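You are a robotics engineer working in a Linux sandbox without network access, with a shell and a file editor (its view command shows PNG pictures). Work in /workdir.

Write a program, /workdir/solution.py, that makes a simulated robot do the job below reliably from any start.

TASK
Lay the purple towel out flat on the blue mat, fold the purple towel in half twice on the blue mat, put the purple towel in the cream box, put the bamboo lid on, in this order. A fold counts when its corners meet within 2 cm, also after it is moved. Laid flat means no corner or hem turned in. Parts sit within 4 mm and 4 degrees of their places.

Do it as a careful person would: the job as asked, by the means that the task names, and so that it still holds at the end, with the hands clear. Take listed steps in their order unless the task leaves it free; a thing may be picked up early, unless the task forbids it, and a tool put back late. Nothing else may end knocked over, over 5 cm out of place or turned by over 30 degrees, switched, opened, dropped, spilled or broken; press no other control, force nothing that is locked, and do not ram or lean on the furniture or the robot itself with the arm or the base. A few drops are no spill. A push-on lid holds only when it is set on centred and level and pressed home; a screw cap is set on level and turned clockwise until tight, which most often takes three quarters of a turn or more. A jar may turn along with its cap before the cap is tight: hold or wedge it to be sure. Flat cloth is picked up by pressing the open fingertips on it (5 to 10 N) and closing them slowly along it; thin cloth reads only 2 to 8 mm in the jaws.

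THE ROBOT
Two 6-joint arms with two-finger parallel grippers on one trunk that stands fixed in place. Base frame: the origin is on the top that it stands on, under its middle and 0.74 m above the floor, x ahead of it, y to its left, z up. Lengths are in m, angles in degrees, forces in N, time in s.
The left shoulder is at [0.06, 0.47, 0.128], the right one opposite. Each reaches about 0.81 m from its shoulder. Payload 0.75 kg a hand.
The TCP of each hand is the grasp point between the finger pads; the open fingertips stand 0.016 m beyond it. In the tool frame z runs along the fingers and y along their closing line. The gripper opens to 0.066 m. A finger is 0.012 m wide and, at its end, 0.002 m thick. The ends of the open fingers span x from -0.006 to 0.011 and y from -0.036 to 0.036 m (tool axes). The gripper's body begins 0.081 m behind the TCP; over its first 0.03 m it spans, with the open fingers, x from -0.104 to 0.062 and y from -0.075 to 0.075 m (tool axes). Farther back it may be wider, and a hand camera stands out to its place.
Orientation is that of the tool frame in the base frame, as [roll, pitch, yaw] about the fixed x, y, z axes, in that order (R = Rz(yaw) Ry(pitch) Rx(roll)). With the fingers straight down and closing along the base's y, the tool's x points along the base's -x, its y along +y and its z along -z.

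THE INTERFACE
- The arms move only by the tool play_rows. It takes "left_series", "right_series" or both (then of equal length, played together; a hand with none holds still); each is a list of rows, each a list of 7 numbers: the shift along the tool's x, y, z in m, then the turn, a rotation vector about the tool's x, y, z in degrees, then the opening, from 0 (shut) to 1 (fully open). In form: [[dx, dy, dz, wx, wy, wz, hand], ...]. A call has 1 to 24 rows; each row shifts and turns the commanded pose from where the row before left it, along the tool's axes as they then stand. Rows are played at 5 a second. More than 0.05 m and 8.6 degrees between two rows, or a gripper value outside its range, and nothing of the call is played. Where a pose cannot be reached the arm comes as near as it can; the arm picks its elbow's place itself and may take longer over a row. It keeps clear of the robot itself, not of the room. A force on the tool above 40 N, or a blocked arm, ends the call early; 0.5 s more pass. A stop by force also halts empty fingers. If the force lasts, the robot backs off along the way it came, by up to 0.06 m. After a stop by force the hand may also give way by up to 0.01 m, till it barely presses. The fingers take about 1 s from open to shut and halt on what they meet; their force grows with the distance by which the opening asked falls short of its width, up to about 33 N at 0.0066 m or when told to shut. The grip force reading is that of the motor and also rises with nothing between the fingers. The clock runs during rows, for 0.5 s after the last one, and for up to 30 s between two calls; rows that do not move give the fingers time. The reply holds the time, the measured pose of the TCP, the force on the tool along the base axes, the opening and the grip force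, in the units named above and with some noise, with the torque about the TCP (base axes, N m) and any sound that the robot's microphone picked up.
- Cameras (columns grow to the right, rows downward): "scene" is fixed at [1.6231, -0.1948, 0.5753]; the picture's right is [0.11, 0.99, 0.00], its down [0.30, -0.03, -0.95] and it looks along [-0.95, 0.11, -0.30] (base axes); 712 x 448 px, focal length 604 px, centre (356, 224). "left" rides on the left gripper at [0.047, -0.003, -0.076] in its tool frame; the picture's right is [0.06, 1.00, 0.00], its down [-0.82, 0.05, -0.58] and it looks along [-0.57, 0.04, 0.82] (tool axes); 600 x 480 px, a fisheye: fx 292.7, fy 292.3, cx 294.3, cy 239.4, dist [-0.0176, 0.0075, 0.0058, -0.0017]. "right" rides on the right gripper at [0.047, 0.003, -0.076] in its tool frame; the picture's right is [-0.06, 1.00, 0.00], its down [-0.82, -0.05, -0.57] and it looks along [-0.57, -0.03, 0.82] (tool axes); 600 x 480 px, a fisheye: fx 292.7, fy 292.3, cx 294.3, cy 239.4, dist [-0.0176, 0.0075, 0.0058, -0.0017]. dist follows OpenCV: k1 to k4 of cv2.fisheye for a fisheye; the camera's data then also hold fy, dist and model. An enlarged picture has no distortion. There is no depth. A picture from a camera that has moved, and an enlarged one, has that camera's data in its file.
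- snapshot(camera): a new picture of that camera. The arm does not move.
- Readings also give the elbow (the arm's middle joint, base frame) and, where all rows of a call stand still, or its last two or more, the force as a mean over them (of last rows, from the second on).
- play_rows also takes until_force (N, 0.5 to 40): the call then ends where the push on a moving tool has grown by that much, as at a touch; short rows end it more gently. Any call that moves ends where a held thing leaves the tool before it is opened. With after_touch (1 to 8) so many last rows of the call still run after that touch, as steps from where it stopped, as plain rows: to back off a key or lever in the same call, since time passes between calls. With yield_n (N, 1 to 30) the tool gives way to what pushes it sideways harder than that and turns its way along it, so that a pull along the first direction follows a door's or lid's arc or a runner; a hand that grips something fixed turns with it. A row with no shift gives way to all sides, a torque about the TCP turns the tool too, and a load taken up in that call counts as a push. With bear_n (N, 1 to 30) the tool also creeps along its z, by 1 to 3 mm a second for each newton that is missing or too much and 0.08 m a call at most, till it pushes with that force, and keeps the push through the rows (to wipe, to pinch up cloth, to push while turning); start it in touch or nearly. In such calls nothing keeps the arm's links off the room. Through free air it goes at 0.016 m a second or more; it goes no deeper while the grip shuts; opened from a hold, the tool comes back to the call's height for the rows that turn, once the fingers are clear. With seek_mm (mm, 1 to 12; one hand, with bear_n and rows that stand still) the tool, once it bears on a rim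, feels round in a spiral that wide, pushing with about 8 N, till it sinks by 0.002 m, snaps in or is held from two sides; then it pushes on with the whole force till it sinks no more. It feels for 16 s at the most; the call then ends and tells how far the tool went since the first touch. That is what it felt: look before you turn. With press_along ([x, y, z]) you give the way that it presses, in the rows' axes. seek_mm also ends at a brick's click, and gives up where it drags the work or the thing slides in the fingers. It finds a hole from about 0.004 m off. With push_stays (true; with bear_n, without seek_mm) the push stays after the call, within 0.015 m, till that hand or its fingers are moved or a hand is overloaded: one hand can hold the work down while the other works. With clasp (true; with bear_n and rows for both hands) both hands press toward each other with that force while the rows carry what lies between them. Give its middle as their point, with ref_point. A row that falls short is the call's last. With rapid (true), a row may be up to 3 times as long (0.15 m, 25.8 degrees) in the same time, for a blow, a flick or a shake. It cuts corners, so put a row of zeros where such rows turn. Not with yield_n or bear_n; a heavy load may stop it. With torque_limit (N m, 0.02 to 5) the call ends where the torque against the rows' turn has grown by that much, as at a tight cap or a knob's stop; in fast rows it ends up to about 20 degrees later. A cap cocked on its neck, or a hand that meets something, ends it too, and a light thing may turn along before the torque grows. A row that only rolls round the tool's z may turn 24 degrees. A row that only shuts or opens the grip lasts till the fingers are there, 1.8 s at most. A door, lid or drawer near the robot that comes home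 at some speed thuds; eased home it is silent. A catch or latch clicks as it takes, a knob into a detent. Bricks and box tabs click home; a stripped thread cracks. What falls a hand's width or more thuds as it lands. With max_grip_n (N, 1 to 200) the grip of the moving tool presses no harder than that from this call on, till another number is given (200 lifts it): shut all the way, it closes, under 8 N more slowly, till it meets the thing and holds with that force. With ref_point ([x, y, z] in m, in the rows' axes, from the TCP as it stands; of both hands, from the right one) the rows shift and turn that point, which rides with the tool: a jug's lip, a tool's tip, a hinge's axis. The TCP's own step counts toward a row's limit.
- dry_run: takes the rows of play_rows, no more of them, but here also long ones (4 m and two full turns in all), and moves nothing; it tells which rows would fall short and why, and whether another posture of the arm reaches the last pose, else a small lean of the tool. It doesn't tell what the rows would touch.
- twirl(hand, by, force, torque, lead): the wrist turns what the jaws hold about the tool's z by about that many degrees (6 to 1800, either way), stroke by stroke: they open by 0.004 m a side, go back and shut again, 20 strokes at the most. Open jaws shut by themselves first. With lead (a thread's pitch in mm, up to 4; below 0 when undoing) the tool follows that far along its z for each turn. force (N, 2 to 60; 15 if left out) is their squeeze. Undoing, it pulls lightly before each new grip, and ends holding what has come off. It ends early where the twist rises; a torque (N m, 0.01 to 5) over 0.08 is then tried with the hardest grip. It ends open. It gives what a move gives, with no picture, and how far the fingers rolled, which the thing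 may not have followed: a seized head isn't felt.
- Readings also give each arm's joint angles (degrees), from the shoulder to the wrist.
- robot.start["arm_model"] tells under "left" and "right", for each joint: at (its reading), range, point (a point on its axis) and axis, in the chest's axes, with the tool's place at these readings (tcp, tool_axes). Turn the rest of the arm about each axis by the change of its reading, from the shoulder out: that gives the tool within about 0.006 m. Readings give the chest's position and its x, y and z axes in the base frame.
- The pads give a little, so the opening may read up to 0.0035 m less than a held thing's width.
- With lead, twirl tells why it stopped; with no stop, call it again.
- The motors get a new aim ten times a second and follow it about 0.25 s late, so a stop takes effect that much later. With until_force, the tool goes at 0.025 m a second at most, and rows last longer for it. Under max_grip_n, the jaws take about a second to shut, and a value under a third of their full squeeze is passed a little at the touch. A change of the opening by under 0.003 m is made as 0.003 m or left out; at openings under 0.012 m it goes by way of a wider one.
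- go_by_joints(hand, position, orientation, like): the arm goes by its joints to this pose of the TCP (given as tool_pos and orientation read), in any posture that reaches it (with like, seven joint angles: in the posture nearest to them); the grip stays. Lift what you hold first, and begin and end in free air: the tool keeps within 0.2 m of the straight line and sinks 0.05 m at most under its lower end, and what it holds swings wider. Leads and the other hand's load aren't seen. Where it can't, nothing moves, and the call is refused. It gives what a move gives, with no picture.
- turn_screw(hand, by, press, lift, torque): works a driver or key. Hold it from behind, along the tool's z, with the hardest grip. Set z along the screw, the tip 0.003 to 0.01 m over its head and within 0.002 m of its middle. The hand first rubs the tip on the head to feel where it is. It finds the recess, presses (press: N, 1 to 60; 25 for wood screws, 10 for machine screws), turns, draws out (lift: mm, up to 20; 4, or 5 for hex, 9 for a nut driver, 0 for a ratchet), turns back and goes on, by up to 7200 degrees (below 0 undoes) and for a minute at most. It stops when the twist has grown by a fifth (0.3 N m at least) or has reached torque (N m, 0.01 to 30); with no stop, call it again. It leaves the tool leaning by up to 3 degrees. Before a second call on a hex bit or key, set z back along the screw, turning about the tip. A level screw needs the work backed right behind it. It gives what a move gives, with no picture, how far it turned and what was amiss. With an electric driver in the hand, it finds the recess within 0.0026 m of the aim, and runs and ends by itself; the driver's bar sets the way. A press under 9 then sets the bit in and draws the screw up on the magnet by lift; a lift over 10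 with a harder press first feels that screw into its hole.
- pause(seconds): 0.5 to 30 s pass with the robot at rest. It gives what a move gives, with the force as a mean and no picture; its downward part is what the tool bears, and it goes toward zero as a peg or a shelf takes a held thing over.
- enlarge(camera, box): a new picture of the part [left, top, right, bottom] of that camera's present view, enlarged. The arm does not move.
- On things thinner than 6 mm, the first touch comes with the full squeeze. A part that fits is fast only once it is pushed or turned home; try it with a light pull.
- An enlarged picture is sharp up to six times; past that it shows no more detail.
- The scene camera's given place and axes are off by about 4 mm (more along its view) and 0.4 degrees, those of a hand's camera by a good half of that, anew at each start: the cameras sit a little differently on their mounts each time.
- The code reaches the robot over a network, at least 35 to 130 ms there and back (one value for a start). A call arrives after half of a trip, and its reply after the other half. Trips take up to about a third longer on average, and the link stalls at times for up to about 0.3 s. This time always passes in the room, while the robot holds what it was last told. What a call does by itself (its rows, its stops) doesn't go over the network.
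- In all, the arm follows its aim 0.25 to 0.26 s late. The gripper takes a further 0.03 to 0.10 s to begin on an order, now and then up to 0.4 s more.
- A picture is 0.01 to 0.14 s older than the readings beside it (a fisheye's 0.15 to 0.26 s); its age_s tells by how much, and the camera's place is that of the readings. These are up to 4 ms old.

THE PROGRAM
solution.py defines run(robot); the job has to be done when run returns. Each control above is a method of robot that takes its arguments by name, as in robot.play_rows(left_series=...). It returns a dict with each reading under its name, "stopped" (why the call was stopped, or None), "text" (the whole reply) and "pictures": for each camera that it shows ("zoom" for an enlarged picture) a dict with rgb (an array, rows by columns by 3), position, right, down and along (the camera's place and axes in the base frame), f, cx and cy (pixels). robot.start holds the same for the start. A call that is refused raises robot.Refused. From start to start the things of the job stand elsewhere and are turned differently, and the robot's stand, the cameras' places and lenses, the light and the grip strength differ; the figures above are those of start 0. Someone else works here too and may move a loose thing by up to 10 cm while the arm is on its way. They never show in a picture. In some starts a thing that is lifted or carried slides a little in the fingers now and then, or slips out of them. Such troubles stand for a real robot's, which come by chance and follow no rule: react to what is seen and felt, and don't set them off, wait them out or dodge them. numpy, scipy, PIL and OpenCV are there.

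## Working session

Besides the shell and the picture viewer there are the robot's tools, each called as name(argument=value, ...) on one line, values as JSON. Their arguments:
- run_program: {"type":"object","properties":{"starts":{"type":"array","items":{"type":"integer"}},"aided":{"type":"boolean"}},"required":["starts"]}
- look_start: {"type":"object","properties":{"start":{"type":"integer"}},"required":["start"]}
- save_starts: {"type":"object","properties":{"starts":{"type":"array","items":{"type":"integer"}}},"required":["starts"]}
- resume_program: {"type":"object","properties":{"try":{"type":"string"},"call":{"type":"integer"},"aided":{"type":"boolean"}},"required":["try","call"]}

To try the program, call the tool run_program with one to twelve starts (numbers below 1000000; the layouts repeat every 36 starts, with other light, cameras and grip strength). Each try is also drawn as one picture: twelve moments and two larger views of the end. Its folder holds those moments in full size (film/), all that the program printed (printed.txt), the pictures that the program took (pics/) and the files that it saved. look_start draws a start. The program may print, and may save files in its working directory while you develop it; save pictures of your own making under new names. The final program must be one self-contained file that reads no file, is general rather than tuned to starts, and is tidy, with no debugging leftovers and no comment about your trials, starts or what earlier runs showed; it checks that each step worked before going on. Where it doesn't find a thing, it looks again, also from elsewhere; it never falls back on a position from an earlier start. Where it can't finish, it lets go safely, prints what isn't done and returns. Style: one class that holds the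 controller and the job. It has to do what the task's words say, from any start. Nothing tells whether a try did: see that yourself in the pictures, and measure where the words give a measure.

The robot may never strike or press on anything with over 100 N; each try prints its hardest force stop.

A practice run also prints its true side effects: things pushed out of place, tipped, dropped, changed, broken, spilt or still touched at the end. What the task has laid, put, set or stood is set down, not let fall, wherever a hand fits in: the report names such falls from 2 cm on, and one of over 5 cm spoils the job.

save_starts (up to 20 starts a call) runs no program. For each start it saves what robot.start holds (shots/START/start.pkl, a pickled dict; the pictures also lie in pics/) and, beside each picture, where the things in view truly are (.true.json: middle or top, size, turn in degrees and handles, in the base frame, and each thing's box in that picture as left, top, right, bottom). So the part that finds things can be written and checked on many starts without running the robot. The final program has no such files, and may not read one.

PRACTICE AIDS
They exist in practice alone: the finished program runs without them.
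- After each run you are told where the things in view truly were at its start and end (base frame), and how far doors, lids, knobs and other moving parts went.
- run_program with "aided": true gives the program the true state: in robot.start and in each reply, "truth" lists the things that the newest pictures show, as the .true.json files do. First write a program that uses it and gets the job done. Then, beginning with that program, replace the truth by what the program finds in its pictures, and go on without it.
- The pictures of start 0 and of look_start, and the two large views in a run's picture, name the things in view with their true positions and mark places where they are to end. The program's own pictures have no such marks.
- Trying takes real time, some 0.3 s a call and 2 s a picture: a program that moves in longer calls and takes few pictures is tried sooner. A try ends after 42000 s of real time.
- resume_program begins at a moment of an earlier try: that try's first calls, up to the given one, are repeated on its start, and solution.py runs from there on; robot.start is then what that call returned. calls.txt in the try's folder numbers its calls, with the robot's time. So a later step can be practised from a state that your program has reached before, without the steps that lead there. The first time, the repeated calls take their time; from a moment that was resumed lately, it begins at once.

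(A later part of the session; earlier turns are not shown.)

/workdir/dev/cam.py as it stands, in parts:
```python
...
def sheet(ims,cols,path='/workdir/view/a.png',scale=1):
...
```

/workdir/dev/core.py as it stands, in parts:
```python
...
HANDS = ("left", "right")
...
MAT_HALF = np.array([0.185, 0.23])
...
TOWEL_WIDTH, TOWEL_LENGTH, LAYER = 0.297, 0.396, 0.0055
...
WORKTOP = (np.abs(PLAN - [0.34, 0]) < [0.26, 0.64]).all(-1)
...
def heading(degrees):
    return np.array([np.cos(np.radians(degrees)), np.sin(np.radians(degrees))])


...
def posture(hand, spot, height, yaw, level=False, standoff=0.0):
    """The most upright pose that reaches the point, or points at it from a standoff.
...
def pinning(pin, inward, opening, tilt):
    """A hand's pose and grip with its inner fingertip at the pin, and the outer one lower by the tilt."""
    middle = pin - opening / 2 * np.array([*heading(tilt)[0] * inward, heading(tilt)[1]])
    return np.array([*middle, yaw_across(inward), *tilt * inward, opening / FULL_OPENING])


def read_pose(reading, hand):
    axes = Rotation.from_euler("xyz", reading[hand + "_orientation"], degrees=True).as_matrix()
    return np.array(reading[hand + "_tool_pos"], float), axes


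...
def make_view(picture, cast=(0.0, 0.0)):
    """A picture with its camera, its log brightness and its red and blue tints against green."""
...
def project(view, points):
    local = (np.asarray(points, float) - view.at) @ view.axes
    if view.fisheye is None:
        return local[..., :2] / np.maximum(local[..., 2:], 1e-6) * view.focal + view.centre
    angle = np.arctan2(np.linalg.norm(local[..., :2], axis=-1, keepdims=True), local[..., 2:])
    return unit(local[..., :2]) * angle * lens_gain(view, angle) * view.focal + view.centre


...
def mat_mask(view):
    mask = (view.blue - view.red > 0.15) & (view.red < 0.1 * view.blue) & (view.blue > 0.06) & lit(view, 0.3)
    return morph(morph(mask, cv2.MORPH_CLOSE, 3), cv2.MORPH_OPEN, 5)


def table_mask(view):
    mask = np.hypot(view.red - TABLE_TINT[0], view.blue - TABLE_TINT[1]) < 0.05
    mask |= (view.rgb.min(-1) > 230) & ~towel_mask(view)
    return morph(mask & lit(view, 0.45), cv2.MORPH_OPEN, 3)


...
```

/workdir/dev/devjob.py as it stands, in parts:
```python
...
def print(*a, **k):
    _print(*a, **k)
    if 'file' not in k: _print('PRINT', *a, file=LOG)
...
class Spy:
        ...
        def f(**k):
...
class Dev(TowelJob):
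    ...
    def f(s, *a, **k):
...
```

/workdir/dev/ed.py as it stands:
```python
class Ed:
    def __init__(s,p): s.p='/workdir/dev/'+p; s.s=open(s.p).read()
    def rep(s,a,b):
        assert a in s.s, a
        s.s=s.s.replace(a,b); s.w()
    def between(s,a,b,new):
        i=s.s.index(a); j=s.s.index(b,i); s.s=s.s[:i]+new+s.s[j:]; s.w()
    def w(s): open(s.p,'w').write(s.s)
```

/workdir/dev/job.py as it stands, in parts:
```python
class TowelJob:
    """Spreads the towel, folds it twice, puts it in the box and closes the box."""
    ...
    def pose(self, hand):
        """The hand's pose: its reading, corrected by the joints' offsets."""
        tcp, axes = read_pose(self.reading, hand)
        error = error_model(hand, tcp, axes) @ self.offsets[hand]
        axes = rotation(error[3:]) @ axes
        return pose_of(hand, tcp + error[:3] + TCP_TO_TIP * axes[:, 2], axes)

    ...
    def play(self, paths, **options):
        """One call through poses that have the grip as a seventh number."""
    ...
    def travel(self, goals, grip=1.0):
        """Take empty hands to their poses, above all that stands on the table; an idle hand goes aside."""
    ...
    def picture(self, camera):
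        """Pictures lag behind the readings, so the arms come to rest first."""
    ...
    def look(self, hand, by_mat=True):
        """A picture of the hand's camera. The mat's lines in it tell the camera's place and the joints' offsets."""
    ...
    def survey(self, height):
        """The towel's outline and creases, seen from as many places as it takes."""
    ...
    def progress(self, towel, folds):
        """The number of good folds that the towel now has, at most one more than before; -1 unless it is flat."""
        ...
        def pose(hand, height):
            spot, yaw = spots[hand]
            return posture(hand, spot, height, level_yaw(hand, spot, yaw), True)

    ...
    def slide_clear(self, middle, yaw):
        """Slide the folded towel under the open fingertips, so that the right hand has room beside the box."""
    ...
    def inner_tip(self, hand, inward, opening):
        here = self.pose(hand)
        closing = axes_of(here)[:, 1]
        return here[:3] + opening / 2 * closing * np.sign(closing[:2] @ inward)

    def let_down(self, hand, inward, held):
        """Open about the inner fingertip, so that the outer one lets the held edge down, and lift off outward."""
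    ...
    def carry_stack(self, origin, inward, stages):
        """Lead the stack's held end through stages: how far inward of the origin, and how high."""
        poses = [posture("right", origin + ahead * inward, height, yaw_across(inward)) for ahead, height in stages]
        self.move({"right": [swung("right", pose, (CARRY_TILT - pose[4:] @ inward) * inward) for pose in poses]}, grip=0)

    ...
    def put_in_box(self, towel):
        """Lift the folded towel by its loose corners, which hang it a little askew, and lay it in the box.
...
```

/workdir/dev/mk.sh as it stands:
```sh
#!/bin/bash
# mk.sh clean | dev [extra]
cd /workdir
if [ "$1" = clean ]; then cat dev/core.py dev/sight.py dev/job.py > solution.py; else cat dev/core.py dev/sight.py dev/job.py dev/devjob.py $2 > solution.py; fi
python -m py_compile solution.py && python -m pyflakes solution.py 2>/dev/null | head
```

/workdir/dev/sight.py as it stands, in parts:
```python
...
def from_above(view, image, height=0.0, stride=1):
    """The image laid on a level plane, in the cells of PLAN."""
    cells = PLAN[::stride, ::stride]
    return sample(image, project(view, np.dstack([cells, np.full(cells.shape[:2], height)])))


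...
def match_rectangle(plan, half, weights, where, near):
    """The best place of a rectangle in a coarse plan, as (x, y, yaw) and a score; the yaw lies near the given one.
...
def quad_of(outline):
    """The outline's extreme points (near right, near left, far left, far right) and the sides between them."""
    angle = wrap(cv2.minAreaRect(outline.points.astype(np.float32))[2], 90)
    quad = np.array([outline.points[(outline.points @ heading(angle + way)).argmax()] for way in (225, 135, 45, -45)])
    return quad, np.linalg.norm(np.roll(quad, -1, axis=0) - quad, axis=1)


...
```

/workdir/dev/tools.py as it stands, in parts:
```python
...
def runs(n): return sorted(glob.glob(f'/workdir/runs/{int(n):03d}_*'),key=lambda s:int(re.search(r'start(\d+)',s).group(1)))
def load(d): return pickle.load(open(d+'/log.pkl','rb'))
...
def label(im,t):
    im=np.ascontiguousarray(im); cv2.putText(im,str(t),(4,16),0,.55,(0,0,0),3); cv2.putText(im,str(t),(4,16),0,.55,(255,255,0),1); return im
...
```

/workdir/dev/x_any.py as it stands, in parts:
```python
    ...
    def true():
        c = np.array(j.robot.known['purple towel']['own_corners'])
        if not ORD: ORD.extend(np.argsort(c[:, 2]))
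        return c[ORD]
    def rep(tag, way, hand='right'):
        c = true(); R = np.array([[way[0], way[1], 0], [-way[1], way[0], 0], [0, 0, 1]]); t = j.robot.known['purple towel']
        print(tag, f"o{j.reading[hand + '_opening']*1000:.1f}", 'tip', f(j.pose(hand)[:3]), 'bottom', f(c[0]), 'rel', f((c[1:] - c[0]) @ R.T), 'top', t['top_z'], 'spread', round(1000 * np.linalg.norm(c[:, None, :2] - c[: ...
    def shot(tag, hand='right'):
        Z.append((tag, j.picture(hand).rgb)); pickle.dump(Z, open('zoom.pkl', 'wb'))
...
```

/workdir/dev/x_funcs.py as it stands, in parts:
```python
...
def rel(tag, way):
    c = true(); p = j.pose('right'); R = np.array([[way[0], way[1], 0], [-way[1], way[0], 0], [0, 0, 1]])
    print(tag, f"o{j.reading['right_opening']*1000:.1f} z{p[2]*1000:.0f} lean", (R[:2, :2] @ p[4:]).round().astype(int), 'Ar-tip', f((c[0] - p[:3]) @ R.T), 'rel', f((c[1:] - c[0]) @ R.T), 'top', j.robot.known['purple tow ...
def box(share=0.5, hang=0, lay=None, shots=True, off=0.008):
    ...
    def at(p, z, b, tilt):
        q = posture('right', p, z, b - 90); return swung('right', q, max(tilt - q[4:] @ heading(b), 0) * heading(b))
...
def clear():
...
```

```bash
cd /workdir; cat runs/098_start110/pics/529_right.json; cat > dev/t_clean.py <<'E'
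exec(open('/workdir/dev/tools.py').read())
import json
def pics(d):
    out=[]
    for p in sorted(glob.glob(d+'/pics/*.png'),key=lambda s:int(os.path.basename(s).split('_')[0])):
        n,cam=os.path.basename(p)[:-4].split('_')[:2]
        if cam not in HANDS: continue
        j=json.load(open(p[:-4]+'.json')); out.append((int(n),cam,p,j))
    return out
def rgb(p): return cv2.imread(p)[...,::-1].copy()
if __name__=='__main__':
  for d in runs(sys.argv[1]):
    print(d); print(' '.join(f"{n}{c[0]}:{j['position'][2]:.2f}" for n,c,p,j in pics(d)))
E
python dev/t_clean.py 98
```

```text
{"position": [0.1979, -0.0151, 0.2092], "right": [0.1575, 0.9875, 0.0034], "down": [0.8198, -0.1327, 0.5571], "along": [0.5506, -0.085, -0.8304], "f": 292.7, "cx": 294.3, "cy": 239.4, "fy": 292.3, "dist": [-0.0176, 0.0075, 0.0058, -0.0017], "model": "fisheye", "age_s": 0.204}/workdir/runs/098_start110
0l:0.38 0r:0.30 5l:0.38 6r:0.38 9r:0.39 13r:0.40 18l:0.41 22l:0.41 26l:0.15 48l:0.41 52l:0.42 70l:0.41 74l:0.41 77l:0.15 93r:0.26 96r:0.14 114l:0.41 115r:0.39 119l:0.15 120r:0.15 137l:0.42 138r:0.41 142l:0.16 143r:0.15 160l:0.41 161r:0.40 164l:0.16 165r:0.14 174l:0.17 175r:0.16 186l:0.41 187r:0.41 190l:0.20 191r:0.20 195l:0.15 203l:0.21 218l:0.41 219r:0.41 234l:0.41 235r:0.41 239l:0.16 258l:0.41 259r:0.39 278l:0.41 279r:0.39 282l:0.16 294r:0.26 297r:0.14 316l:0.41 317r:0.39 320l:0.15 332r:0.26 335r:0.14 351l:0.41 352r:0.38 356l:0.14 370r:0.26 373r:0.14 388l:0.42 389r:0.39 393l:0.15 404r:0.26 407r:0.13 426l:0.41 427r:0.39 430l:0.15 431r:0.14 447l:0.42 448r:0.39 451l:0.16 452r:0.14 469l:0.41 470r:0.39 473l:0.16 474r:0.14 482l:0.16 483r:0.16 494l:0.41 495r:0.41 498l:0.20 499r:0.20 502l:0.15 509l:0.20 525l:0.41 526r:0.41 529r:0.21 532r:0.40 536r:0.15 555r:0.41 559r:0.21 562r:0.39 566r:0.21 569r:0.35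 572r:0.16 577r:0.19 586r:0.20
/workdir/runs/098_start117
0l:0.36 0r:0.28 4l:0.38 5r:0.38 9r:0.39 12r:0.40 17l:0.41 21l:0.41 24l:0.41 28l:0.41 31l:0.41 35l:0.16 49r:0.26 52r:0.13 72l:0.42 73r:0.39 77l:0.15 78r:0.16 94l:0.42 95r:0.40 99l:0.16 100r:0.13 111l:0.17 112r:0.16 124l:0.41 125r:0.41 129l:0.20 130r:0.20 133l:0.15 142l:0.21 159l:0.41 160r:0.41 164r:0.21 167r:0.39 171r:0.15 191r:0.41 199r:0.41 213l:0.41 214r:0.40 217l:0.16 235l:0.41 236r:0.39 253l:0.41 254r:0.39 258l:0.16 271r:0.26 274r:0.13 291l:0.41 292r:0.39 295l:0.16 307r:0.26 310r:0.14 326l:0.42 327r:0.39 330l:0.15 331r:0.15 348l:0.42 349r:0.40 353l:0.16 366r:0.27 369r:0.14 385l:0.41 386r:0.39 389l:0.16 390r:0.15 406l:0.41 407r:0.39 410l:0.15 421r:0.26 424r:0.15 442l:0.41 443r:0.39 447l:0.16 448r:0.15 466l:0.42 467r:0.40 470l:0.16 471r:0.14 487l:0.41 488r:0.40 491l:0.16 492r:0.14 501l:0.17 502r:0.16 513l:0.41 514r:0.41 517l:0.20 518r:0.20 521l:0.15 528l:0.21 544l:0.41 545r:0.41 548r:0.21 551r:0.39 555r:0.15 574r:0.40 578r:0.21 581r:0.39 585r:0.20 588r:0.35 591r:0.16 596r:0.19 605r:0.19
/workdir/runs/098_start124
0l:0.38 0r:0.30 5l:0.38 6r:0.38 9r:0.40 13r:0.41 22r:0.41 27l:0.41 31l:0.16 45r:0.27 48r:0.13 69l:0.41 70r:0.38 74l:0.15 75r:0.15 92l:0.42 93r:0.41 97l:0.15 98r:0.15 116l:0.41 117r:0.39 121l:0.16 122r:0.15 132l:0.17 133r:0.16 144l:0.41 145r:0.41 149l:0.20 150r:0.20 153l:0.15 161l:0.21 176l:0.41 177r:0.41 193l:0.41 194r:0.39 199l:0.15 211r:0.27 214r:0.10 233l:0.41 234r:0.38 237l:0.15 238r:0.15 254l:0.41 255r:0.39 258l:0.15 259r:0.15 276l:0.41 277r:0.39 280l:0.15 281r:0.16 296l:0.42 297r:0.39 300l:0.15 301r:0.14 311l:0.17 312r:0.16 322l:0.41 323r:0.40 326l:0.20 327r:0.20 330l:0.15 338l:0.21 354l:0.41 355r:0.41 358r:0.21 361r:0.40 365r:0.16 385r:0.41 389r:0.22 392r:0.39 396r:0.21 399r:0.35 402r:0.17 407r:0.20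 416r:0.20
/workdir/runs/098_start131
0l:0.31 0r:0.30 5l:0.37 6r:0.39 9r:0.40 13r:0.40 18l:0.41 22l:0.41 25l:0.41 29l:0.41 32l:0.41 36l:0.15 50r:0.26 53r:0.15 71l:0.42 72r:0.40 76l:0.15 77r:0.16 95l:0.42 96r:0.42 100l:0.16 101r:0.15 109l:0.41 110r:0.41 114l:0.15 115r:0.15 131l:0.42 132r:0.42 136l:0.15 137r:0.15 155l:0.42 156r:0.40 160l:0.16 161r:0.16 171l:0.17 172r:0.16 183l:0.42 184r:0.42 187l:0.20 188r:0.20 192l:0.15 200l:0.21 215l:0.41 216r:0.41 219r:0.21 223r:0.39 227r:0.16 248r:0.40 252r:0.22 255r:0.39 259r:0.21 262r:0.35 265r:0.36 268r:0.16 275r:0.19 284r:0.20
```

```bash
cd /workdir; python - <<'E'
exec(open('/workdir/dev/t_clean.py').read().split("if __name__")[0])
rows=[(110,190,191,203,'219_right'),(124,149,150,161,'177_right'),(117,129,130,142,'164_right'),(117,517,518,528,'548_right'),(124,326,327,338,'358_right'),(131,187,188,200,'219_right')]
ims=[]
for s,a,b,c,e in rows:
    d=f'runs/098_start{s}/pics/'
    for n in (f'{a:03d}_left',f'{b:03d}_right',f'{c:03d}_left',e):
        ims.append(label(rgb(d+n+'.png')[20:320,120:570].copy(),f'{s} {n}'))
sheet(ims,4)
E
```

```text
(no output)
```

View /workdir/view/a.png

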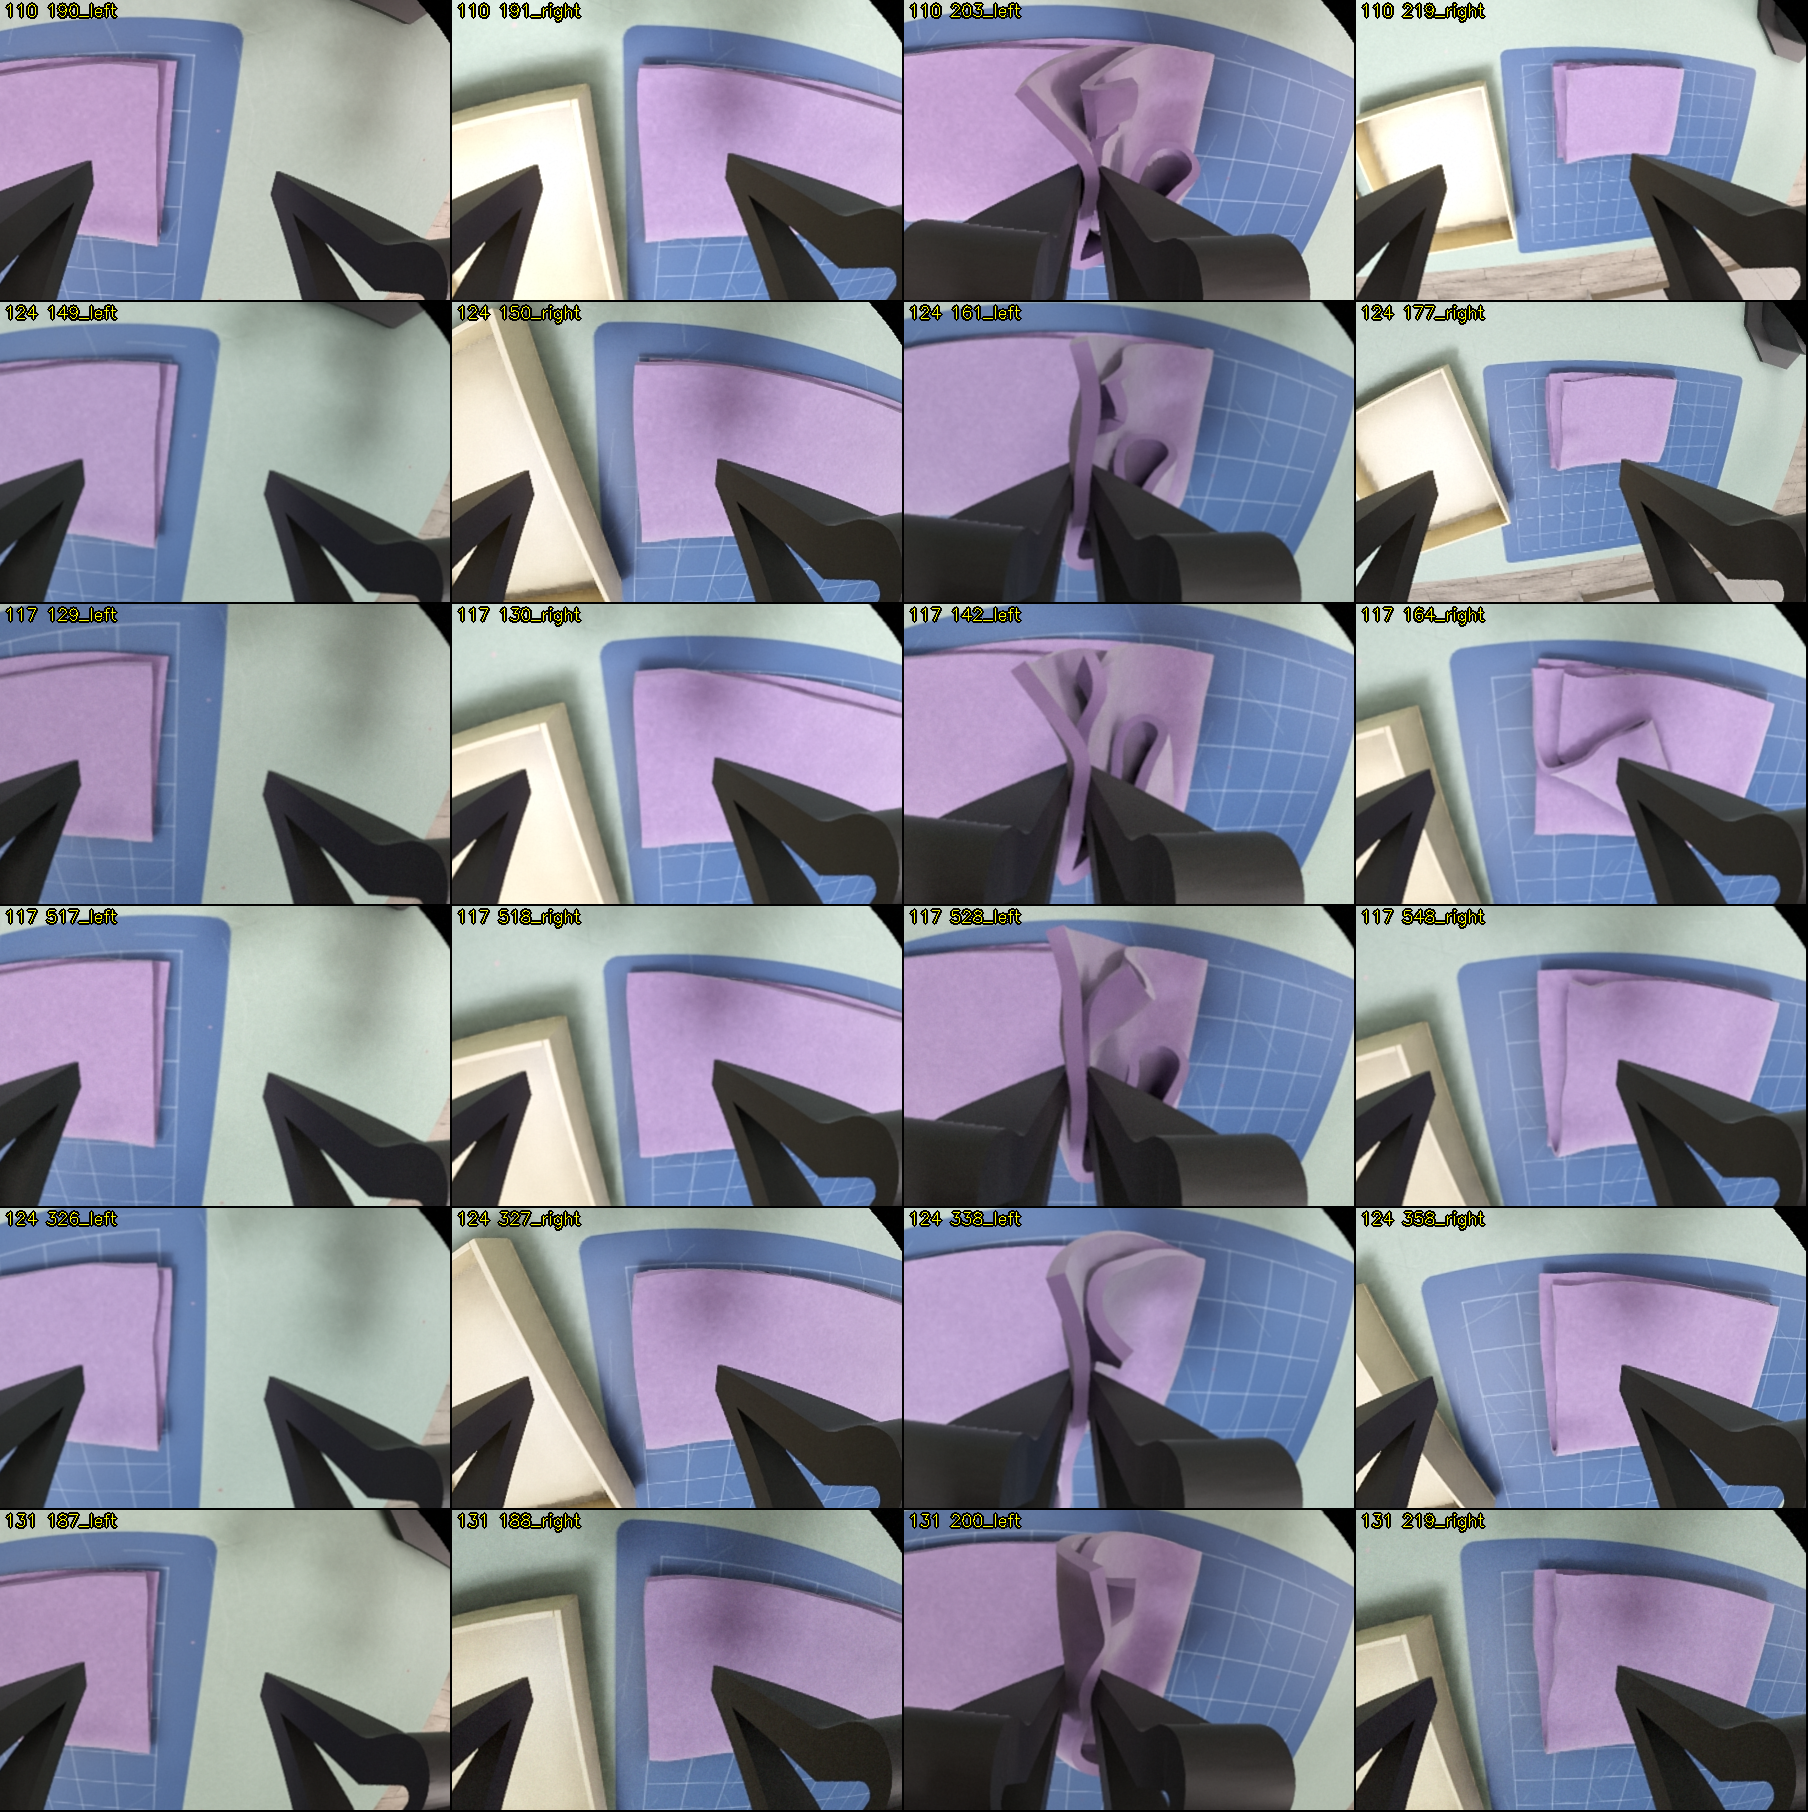

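```bash
cd /workdir/runs; for d in $(ls -d 06[0-9]_* 07[0-9]_* 08[0-9]_* 09[0-5]_*); do if grep -q "^MAT" $d/printed.txt 2>/dev/null; then echo "$d $(grep VARIANT $d/printed.txt | cut -c1-130 | sed 's/VARIANT//')"; grep "^MAT" $d/printed.txt | sed 's/.*rel/    rel/'; fi; done | cut -c1-170 | head -120
```

```text
079_start40  ['059_start40/states/104_fold_along', "fold(); way=carry(shots=True,boxed=False); pin=jaws(way,STACK_HELD,FULL_OPENING,(21
    rel [[-9 0 6] [-12 -4 10] [-2 -11 18]] top 0.029 spread 13
080_start40  ['059_start40/states/104_fold_along', "fold(); way=carry(shots=True,boxed=False); pin=jaws(way,STACK_HELD,FULL_OPENING,(21
    rel [[-9 1 6] [-12 -2 11] [-1 -9 18]] top 0.029 spread 13
081_start40  ['059_start40/states/104_fold_along', "fold()\nfor inset in (0.095,0.075):\n way=hem(inset); pin=jaws(way,STACK_HELD,0.06,
    rel [[-9 0 5] [-7 2 11] [1 -5 20]] top 0.029 spread 11
084_start52  ['082_start52/states/127_fold_along', 'fold(); box(0.5,-10)']
    rel [[-9 -2 6] [-10 -2 12] [4 -13 18]] top 0.047 spread 18
085_start52  ['082_start52/states/127_fold_along', 'fold(); box(0.5,8,off=0,lay=[(0.035,0.22,8,-0.03),(0.05,0.14,8,-0.03),(0.042,0.108,
    rel [[-9 -2 6] [-13 -1 12] [-2 -7 19]] top 0.029 spread 13
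086_start52  ['082_start52/states/127_fold_along', 'fold(); pat2((0.05,0.035)); box(0.5,-8,off=0,lay=lay(-8),shots=False); patbox((-0.0
    rel [[-9 -2 6] [-13 1 12] [1 -7 28]] top 0.032 spread 16
087_start40  ['059_start40/states/104_fold_along', 'fold(); pat2((0.05,0.035)); box(0.5,-8,off=0,lay=lay(-8),shots=False); patbox((-0.0
    rel [[-12 0 5] [-14 3 11] [-5 -7 21]] top 0.031 spread 14
088_start52  ['082_start52/states/127_fold_along', 'fold(); loose(65); loose(45, shots=False); loose(80, shots=False)']
    rel [[-9 -2 6] [-10 2 12] [3 -8 19]] top 0.029 spread 16
089_start52  ['082_start52/states/127_fold_along', 'fold(); clear(); loose(65); loose(45, shots=False); loose(75, shots=False)']
    rel [[-9 -1 6] [-11 1 12] [2 -10 19]] top 0.029 spread 17
092_start40  ['059_start40/states/104_fold_along', 'fold(); real()']
    rel [[-12 1 6] [-7 5 10] [1 -6 18]] top 0.029 spread 15
```

```bash
cd /workdir/dev; python t_all.py $(seq 60 81) 2>/dev/null | grep -v F1 | cut -c1-150 | tail -50; grep -n -A18 "def fold_along" job_v10.py; grep -n "SCOOPS =" core_v*.py
```

```text
60 42   BOX True (in,out) [[-1 -1] [4 -11] [-8 -11]] z [8 14 17 24] spread 14 [142 182 136 191] ['[3.8, -1.4] 4.1']
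61 42   BOX True (in,out) [[7 -1] [12 -8] [2 -10]] z [9 11 13 32] spread 15 [143 183 135 179] ['[3.6, 0.7] 3.6']
62 42   BOX True (in,out) [[8 1] [10 -9] [-6 -12]] z [8 9 12 32] spread 18 [142 178 138 176] ['[-1.1, 2.9] 3.1']
63 42   BOX True (in,out) [[-17 11] [-11 8] [-6 -2]] z [8 8 11 26] spread 20 [142 177 131 180] ['[-2.9, 5.0] 5.8']
64 42   BOX True (in,out) [[13 -9] [5 -2] [6 -10]] z [8 10 11 28] spread 16 [146 182 138 175] ['[-4.8, 4.7] 6.7']
65 44  F2 True (in,out) [[-5 0] [0 -1] [7 -1]] z [4 10 15 21] spread 12 [189 141 182 144] ['[-3.1, 12.1] 12.5']
65 44   BOX False (in,out) [[2 -5] [-5 -7] [-21 -12]] z [8 13 20 26] spread 25 [147 179 131 181] ['[-6.7, 23.2] 24.1']
65 44  F2 False (in,out) [[-12 -3] [-10 -3] [11 -21]] z [3 8 16 44] spread 29 [192 139 181 145] ['[6.2, 28.3] 29.0']
65 45  F2 True (in,out) [[-7 -1] [-7 -4] [6 -13]] z [3 9 16 26] spread 18 [188 142 187 139] ['[7.9, 13.0] 15.2']
65 45   BOX True (in,out) [[5 -2] [6 -4] [-7 1]] z [8 11 17 36] spread 14 [141 174 134 183] ['[5.6, 19.1] 19.9']
65 46  F2 True (in,out) [[-6 -2] [-6 -5] [7 0]] z [4 10 15 20] spread 14 [187 137 185 138] ['[-4.5, 13.8] 14.5']
65 46  F2 True (in,out) [[-11 0] [-10 -1] [-7 -2]] z [3 10 16 25] spread 11 [189 140 188 138] ['[-0.6, 3.7] 3.7']
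65 47  F2 False (in,out) [[-7 0] [-7 -9] [5 -16]] z [7 13 18 24] spread 20 [188 145 183 136] ['[15.2, 11.2] 18.9']
66 42   BOX True (in,out) [[13 -11] [-9 9] [6 -8]] z [8 8 8 26] spread 30 [140 181 138 169] ['[1.3, 15.1] 15.2']
77 48  F2 True (in,out) [[4 -2] [8 2] [-7 -2]] z [4 10 20 21] spread 16 [193 139 176 134] ['[-5.8, 15.0] 16.1']
77 48   BOX True (in,out) [[-10 -5] [1 -1] [-15 -12]] z [9 13 14 24] spread 19 [144 180 124 186] ['[-9.4, 19.0] 21.2']
77 49  F2 False (in,out) [[-3 -1] [-7 6] [12 -2]] z [3 10 16 22] spread 21 [194 135 184 140] ['[9.3, 18.5] 20.7']
77 50  F2 True (in,out) [[-6 1] [-13 5] [4 2]] z [3 9 14 28] spread 17 [192 139 187 140] ['[-1.3, 15.0] 15.0']
77 50   BOX False (in,out) [[-20 -3] [-14 -9] [-25 -10]] z [9 14 16 36] spread 27 [141 173 134 177] ['[-7.5, 27.7] 28.7']
77 51  F2 True (in,out) [[-8 2] [-11 9] [4 -2]] z [3 10 17 20] spread 19 [191 138 181 144] ['[8.4, 14.0] 16.3']
77 51   BOX True (in,out) [[-17 10] [5 -5] [-13 -3]] z [15 17 18 34] spread 26 [143 174 126 182] ['[5.9, 19.1] 20.0']
545:    def fold_along(self, towel):
546-        """Fold the left end onto the right one, having drawn the towel clear of the box if need be."""
547-        near_right, near_left, far_left, far_right = quad_of(towel)[0]
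548-        along = unit(near_right + far_right - near_left - far_left)
549-        outward, yaw = across(along), bearing(across(along))
550-        start = near_left + FOLD_INSET * unit(far_left - near_left) + EDGE_BITE * along
551-        room = -depth_in(self.box, near_right + np.outer([0.03, 0.09], outward)).max()
552-        draw = np.clip(STACK_ROOM - room, 0, 0.08)
553-        self.pinch(towel, {"left": (start, yaw)}, EDGE_GRIP, 2, -6)
554-        corner = near_right - (0.018 + draw) * along
555-        if draw > 0:
556-            start = start - draw * along
557-            self.move({"left": [posture("left", start, 0.04, yaw)]})
558-        goal = corner + (FOLD_INSET - 0.003) * outward + (self.overreach[1] - 0.029) * along
559-        self.move({"left": [posture("left", start + share * (goal - start), height, yaw)
560-                            for share, height in ((0.12, 0.06), (0.3, 0.11), (0.62, 0.12))]})
561-        goal += corner_near(self.look("left"), corner, 2 * LAYER) - corner
562-        self.move({"left": [posture("left", goal - back * along, height, yaw)
563-                            for back, height in ((0.04, 0.1), (0.015, 0.075), (0.004, 0.05))]})
core_v12.py:35:SCOOPS = {2: (0.046, 0.035, 0.007), 4: (0.066, 0.054, 0.0215)}
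core_v13.py:35:SCOOPS = {2: (0.046, 0.035, 0.007), 4: (0.066, 0.054, 0.0215)}
core_v14.py:35:SCOOPS = {2: (0.046, 0.035, 0.007), 4: (0.066, 0.054, 0.0215)}
```

```bash
cd /workdir; cat > dev/mkstate.py <<'E'
"""Rebuild a job state from a clean run's pictures: mkstate.py dir last_picture out"""
exec(open('/workdir/dev/t_clean.py').read().split("if __name__")[0])
exec(open('/workdir/dev/job.py').read())
d,last,out=sys.argv[1],int(sys.argv[2]),sys.argv[3]
start=pickle.load(open('/workdir/shots/0/start.pkl','rb'))
MOUNT={}
for h in HANDS:
    tcp,axes=read_pose(start,h); v=make_view(start['pictures'][h]); MOUNT[h]=((v.at-tcp)@axes,axes.T@v.axes)
class R:
    start={}; Refused=Exception
    def snapshot(s,camera): return {'pictures':{camera:s.pic}}
r=R(); j=TowelJob(r)
sc=sorted(glob.glob(d+'/pics/*_scene.png'))[0]; r.pic=json.load(open(sc[:-4]+'.json'))|{'rgb':rgb(sc)}
view=j.picture('scene'); j.mat,_=match_rectangle(from_above(view, mat_mask(view).astype(np.float32) - table_mask(view), 0.0, 2), MAT_HALF, (0.2, 0.4, -0.4), WORKTOP, 0.0)
for n,h,p,js in pics(d):
    if n==0 or n>last or (60<n<last-90): continue
    r.pic=js|{'rgb':rgb(p)}; v=make_view(r.pic); axes=v.axes@MOUNT[h][1].T; tcp=v.at-axes@MOUNT[h][0]
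    j.reading={h+'_tool_pos':tcp,h+'_orientation':Rotation.from_matrix(axes).as_euler('xyz',degrees=True),h+'_opening':0.066 if v.at[2]>0.33 else 0}
    j.look(h)
print(j.mat,j.offsets,j.mounts['left'][:1])
st={k:v for k,v in vars(j).items() if k not in('robot','reading')}
st.update(eval(sys.argv[4])); pickle.dump((st,()),open(out,'wb'))
E
time python dev/mkstate.py runs/098_start110 509 runs/098_start110/s472.pkl "dict(box=np.array([0.371,-0.185,0.055,5,0,0]),holding={'left'},grip={'left':0.,'right':1.},layered=True)"
cat >> dev/x_funcs.py <<'E'
def order4():
    c = np.array(j.robot.known['purple towel']['own_corners']); ORD.extend(np.argsort(c[:, 2])); print(f(c))
def big(tag, hand, at, half=50):
    v = j.look(hand); q = project(v, np.array(at)); box = [int(q[0] - half), int(q[1] - 0.8 * half), int(q[0] + half), int(q[1] + 0.8 * half)]
    Z.append((tag, j.robot.enlarge(camera=hand, box=box)['pictures']['zoom']['rgb'])); pickle.dump(Z, open('zoom.pkl', 'wb'))
def watch_down(held=0.006):
    hand, inward = 'left', np.array([0, 1.]); rep('held', inward, hand); shot('held', 'left'); at = [*true()[0][:2] + [0.015, 0.01], 0.025]
    j.travel({'right': posture('right', true()[0][:2] + [-0.03, -0.075], 0.075, 60)}); big('held', 'right', at, 70)
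    pin, opening = j.inner_tip(hand, inward, held), held + 0.033
    stages = np.linspace((held, j.pose(hand)[4:] @ inward), (opening, 0), 11)[1:]
    j.holding.clear()
    for part in (stages[:4], stages[4:7], stages[7:]):
        j.play({hand: [pinning(pin, inward, *stage) for stage in part]}); rep('open', inward, hand); big('open', 'right', at, 70)
    pin = j.inner_tip(hand, inward, opening)
    j.play({hand: [pinning(pin + [*-out * inward, rise], inward, opening + 0.6 * out, 0) for out, rise in ((0.002, 0.004), (0.006, 0.012), (0.012, 0.03), (0.012, 0.06))]})
    rep('up', inward, hand); big('up', 'right', at, 70)
E
cd dev; cat > plan.json <<'E'
[["098_start110/s472","j.look('left'); j.look('right'); order4(); watch_down()"]]
E
echo 0 > k.txt; ./mk.sh dev dev/x_any.py; cat t_z.py
```

```text
[0.3894 0.1498 0.    ] {'left': array([ 0.0078,  0.0011, -0.0091, -0.0305, -0.0103,  0.0275, -0.0005, -0.0025, -0.0018]), 'right': array([ 0.0138, -0.0009, -0.0108, -0.0244, -0.0004,  0.0125,  0.0058, -0.0054, -0.0008])} [array([ 0.0022, -0.0044, -0.0006])]
exec(open('/workdir/dev/tools.py').read())
sheet([label(cv2.resize(im,(480,360),interpolation=cv2.INTER_AREA),f'{n} {t}') for n in sys.argv[1:] for t,im in pickle.load(open(runs(n)[0]+'/zoom.pkl','rb'))],4)
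real	0m2.501s
user	0m2.544s
sys	0m0.096s
```

resume_program(try="098_start110", call=472, aided=true)

```text
start 110: the program ran to its end; ended at 730 s after 7 calls; force stops 0; side effects: tw towel is still touched; picture: runs/099_start110/film.png
truly, at the start (base frame, m): purple towel middle [0.395, 0.521, 0.026], its own corners [[0.398, 0.44, 0.003], [0.497, 0.55, 0.01], [0.282, 0.564, 0.003], [0.427, 0.432, 0.045]], 23% lying open; blue mat top [0.385, 0.155, 0.0], turned 90.0 degrees; cream box top [0.372, -0.181, 0.005], turned 96.0 degrees; cream box middle [0.372, -0.181, 0.028], turned 96.0 degrees; bamboo lid middle [0.326, -0.444, 0.017], turned 93.0 degrees
truly, at the end (base frame, m): purple towel middle [0.278, 0.017, 0.014], its own corners [[0.207, -0.063, 0.003], [0.218, -0.019, 0.042], [0.205, -0.052, 0.057], [0.204, -0.079, 0.014]], 25% lying open; blue mat top [0.385, 0.155, 0.0], turned 90.0 degrees; cream box top [0.372, -0.187, 0.005], turned 95.0 degrees; cream box middle [0.372, -0.187, 0.028], turned 95.0 degrees; bamboo lid middle [0.326, -0.444, 0.017], turned 93.0 degrees; tube lamp body middle [0.245, 0.045, -0.144], turned 90.0 degrees; lamp tube board middle [0.245, -0.26, -0.183], turned 90.0 degrees; dust extractor housing middle [0.242, 0.045, -0.318], turned 90.0 degrees; fan impeller middle [0.25, -0.184, -0.348], turned 90.0 degrees; fan motor middle [0.345, -0.175, -0.332], turned 90.0 degrees; exhaust screen middle [0.36, -0.26, -0.323], turned 90.0 degrees
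VARIANT ['098_start110/s472', "j.look('left'); j.look('right'); order4(); watch_down()"]
[[207 -63 3] [218 -19 43] [205 -52 57] [204 -79 14]]
held o6.1 tip [259 -51 36] bottom [207 -63 3] rel [[-16 3 11] [44 -11 40] [11 2 54]] top 0.058 spread 62
Traceback (most recent call last):
  File "<string>", line 134, in watch_down
  File "solution.py", line 795, in travel
    self.move(ways, grip)
    ~~~~~~~~~^^^^^^^^^^^^
  File "solution.py", line 771, in move
    raise Setback("a hand does not get to its place")
<run_path>.Setback: a hand does not get to its place
```

```bash
cd /workdir/dev; cat >> x_funcs.py <<'E'
def finish2():
    j.let_down('left', np.array([0, 1.]), 0.006); j.look('left'); rep('DOWN', np.array([0, 1.]), 'left')
    j.slide_clear(true()[1][:2] + [0.071, 0.0945], 0)
def judge():
    towel = j.survey(4 * LAYER); rep('MAT', np.array([0, 1.]), 'left'); Z.append(('mat', j.views[-1]['rgb'])); pickle.dump(Z, open('zoom.pkl', 'wb'))
    ok = j.progress(towel, 1); print('judged', ok, f(quad_of(towel)[1]), [l.strip() for l in open('log.txt') if 'GAP' in l][-1:]); return towel
def transport(towel):
    cs = j.carry_stack
    def spy(origin, inward, stages):
        for part in ([stages] if len(stages) < 5 else [stages[:2], stages[2:3], stages[3:]]):
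            cs(origin, inward, part); j.picture('right'); rel('   stage', inward); shot('stage')
    j.carry_stack = spy
    try: j.put_in_box(towel); print('OK')
    except Setback as e: print('SETBACK', e)
    rel('BOXED', -heading(j.box[3])); print([l.strip() for l in open('log.txt') if 'GAP' in l][-1:]); Z.append(('last', j.views[-1]['rgb'])); pickle.dump(Z, open('zoom.pkl', 'wb'))
E
cat > plan.json <<'E'
[["098_start110/s472","j.look('left'); j.look('right'); ORD.extend([0,3,2,1]); finish2(); transport(judge())"]]
E
echo 0 > k.txt; ./mk.sh dev dev/x_any.py
```

```text
(no output)
```

resume_program(try="098_start110", call=472, aided=true)

```text
start 110: the program ran to its end; ended at 748 s after 19 calls; force stops 0; side effects: none; picture: runs/100_start110/film.png
truly, at the start (base frame, m): purple towel middle [0.395, 0.521, 0.026], its own corners [[0.398, 0.44, 0.003], [0.497, 0.55, 0.01], [0.282, 0.564, 0.003], [0.427, 0.432, 0.045]], 23% lying open; blue mat top [0.385, 0.155, 0.0], turned 90.0 degrees; cream box top [0.372, -0.181, 0.005], turned 96.0 degrees; cream box middle [0.372, -0.181, 0.028], turned 96.0 degrees; bamboo lid middle [0.326, -0.444, 0.017], turned 93.0 degrees
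truly, at the end (base frame, m): purple towel middle [0.299, 0.085, 0.012], its own corners [[0.226, 0.009, 0.003], [0.219, -0.006, 0.024], [0.219, -0.006, 0.013], [0.223, -0.006, 0.008]], 26% lying open; blue mat top [0.385, 0.155, 0.0], turned 90.0 degrees; cream box top [0.372, -0.188, 0.005], turned 95.0 degrees; cream box middle [0.372, -0.188, 0.028], turned 95.0 degrees; bamboo lid middle [0.326, -0.444, 0.017], turned 93.0 degrees; tube lamp body middle [0.245, 0.045, -0.144], turned 90.0 degrees; lamp tube board middle [0.245, -0.26, -0.183], turned 90.0 degrees
VARIANT ['098_start110/s472', "j.look('left'); j.look('right'); ORD.extend([0,3,2,1]); finish2(); transport(judge())"]
DOWN o46.1 tip [260 -82 78] bottom [207 -63 3] rel [[-16 3 5] [-16 8 10] [-16 7 20]] top 0.035 spread 18
MAT o65.9 tip [248 205 322] bottom [226 9 3] rel [[-15 3 5] [-15 7 10] [-15 7 21]] top 0.03 spread 17
judged 2 [193 143 189 137] ['GAP [-2.3, -0.9] 2.4']
Traceback (most recent call last):
  File "<string>", line 1, in <module>
  File "<string>", line 155, in transport
  File "solution.py", line 1493, in f
    os.makedirs('states', exist_ok=True); pickle.dump((s.state(), a), open(f'states/{s.robot.n}_{name}.pkl', 'wb'))
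                                          ~~~~~~~~~~~^^^^^^^^^^^^^^^^^^^^^^^^^^^^^^^^^^^^^^^^^^^^^^^^^^^^^^^^^^^^^^
AttributeError: Can't get local object 'transport.<locals>.spy'
```

```bash
cd /workdir/dev; python t_z.py 100
```

```text
(no output)
```

View /workdir/view/a.png

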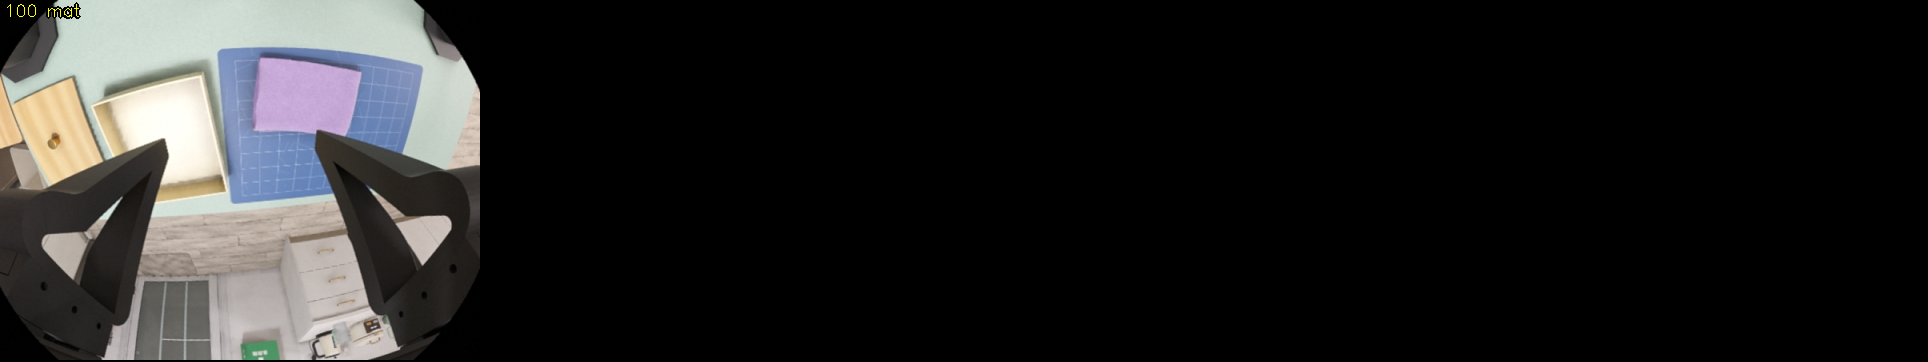

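```bash
cd /workdir/dev; python - <<'E'
exec(open('ed.py').read())
e=Ed('x_funcs.py'); e.rep("    cs = j.carry_stack\n    def spy(origin, inward, stages):","    cs = lambda *a: TowelJob.carry_stack(j, *a)\n    def spy(_, origin, inward, stages):")
Ed('x_funcs.py').rep("    j.carry_stack = spy","    Dev.carry_stack = spy")
Ed('x_funcs.py').rep("cs(origin, inward, part); j.picture('right'); rel('   stage', inward); shot('stage')","cs(origin, inward, part); shot('stage'); rel('   stage', inward)")
E
echo 0 > k.txt; ./mk.sh dev dev/x_any.py
```

```text
(no output)
```

resume_program(try="098_start110", call=472, aided=true)

```text
start 110: the program ran to its end; ended at 797 s after 63 calls; force stops 0; side effects: none; picture: runs/101_start110/film.png
truly, at the start (base frame, m): purple towel middle [0.395, 0.521, 0.026], its own corners [[0.398, 0.44, 0.003], [0.497, 0.55, 0.01], [0.282, 0.564, 0.003], [0.427, 0.432, 0.045]], 23% lying open; blue mat top [0.385, 0.155, 0.0], turned 90.0 degrees; cream box top [0.372, -0.181, 0.005], turned 96.0 degrees; cream box middle [0.372, -0.181, 0.028], turned 96.0 degrees; bamboo lid middle [0.326, -0.444, 0.017], turned 93.0 degrees
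truly, at the end (base frame, m): purple towel middle [0.37, -0.193, 0.021], its own corners [[0.45, -0.236, 0.015], [0.468, -0.252, 0.028], [0.467, -0.251, 0.015], [0.463, -0.242, 0.013]], 24% lying open; blue mat top [0.385, 0.155, 0.0], turned 90.0 degrees; cream box top [0.372, -0.188, 0.005], turned 95.0 degrees; cream box middle [0.372, -0.188, 0.028], turned 95.0 degrees; bamboo lid middle [0.326, -0.444, 0.017], turned 93.0 degrees; lamp tube board middle [0.245, -0.26, -0.183], turned 90.0 degrees
VARIANT ['098_start110/s472', "j.look('left'); j.look('right'); ORD.extend([0,3,2,1]); finish2(); transport(judge())"]
DOWN o46.1 tip [260 -82 78] bottom [207 -63 3] rel [[-16 3 5] [-16 8 10] [-16 7 20]] top 0.035 spread 18
MAT o65.9 tip [247 204 320] bottom [227 9 3] rel [[-16 3 5] [-16 8 10] [-16 7 21]] top 0.03 spread 18
judged 2 [193 143 189 136] ['GAP [-1.1, -2.6] 2.8']
   stage o9.6 z45 lean [20  0] Ar-tip [-11 40 4] rel [[-8 -2 4] [-8 8 15] [4 9 43]] top 0.092 spread 16
   stage o9.6 z235 lean [30 -8] Ar-tip [-13 37 -3] rel [[-7 1 3] [-9 10 12] [0 15 42]] top 0.277 spread 16
   stage o9.3 z189 lean [21 -1] Ar-tip [-5 31 -3] rel [[-8 1 3] [-11 10 17] [-1 9 45]] top 0.232 spread 15
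   stage o9.3 z105 lean [21  0] Ar-tip [-5 30 -4] rel [[-9 1 4] [-12 10 17] [-1 9 46]] top 0.147 spread 16
   stage o9.3 z53 lean [21  0] Ar-tip [-4 31 -4] rel [[-10 -1 4] [-13 8 18] [-1 8 47]] top 0.096 spread 15
   stage o9.3 z29 lean [20  0] Ar-tip [-8 29 -1] rel [[-8 -1 5] [-10 10 15] [3 10 43]] top 0.071 spread 16
   stage o9.9 z22 lean [22  0] Ar-tip [-10 26 2] rel [[-7 -2 5] [-9 12 12] [3 12 40]] top 0.064 spread 17
OK
BOXED o65.9 z123 lean [0 0] Ar-tip [29 11 -108] rel [[-12 7 -2] [-16 17 0] [-16 18 13]] top 0.048 spread 24
['GAP [-5.0, 5.8] 7.6']
```

```bash
cd /workdir/dev; python t_z.py 101
```

```text
(no output)
```

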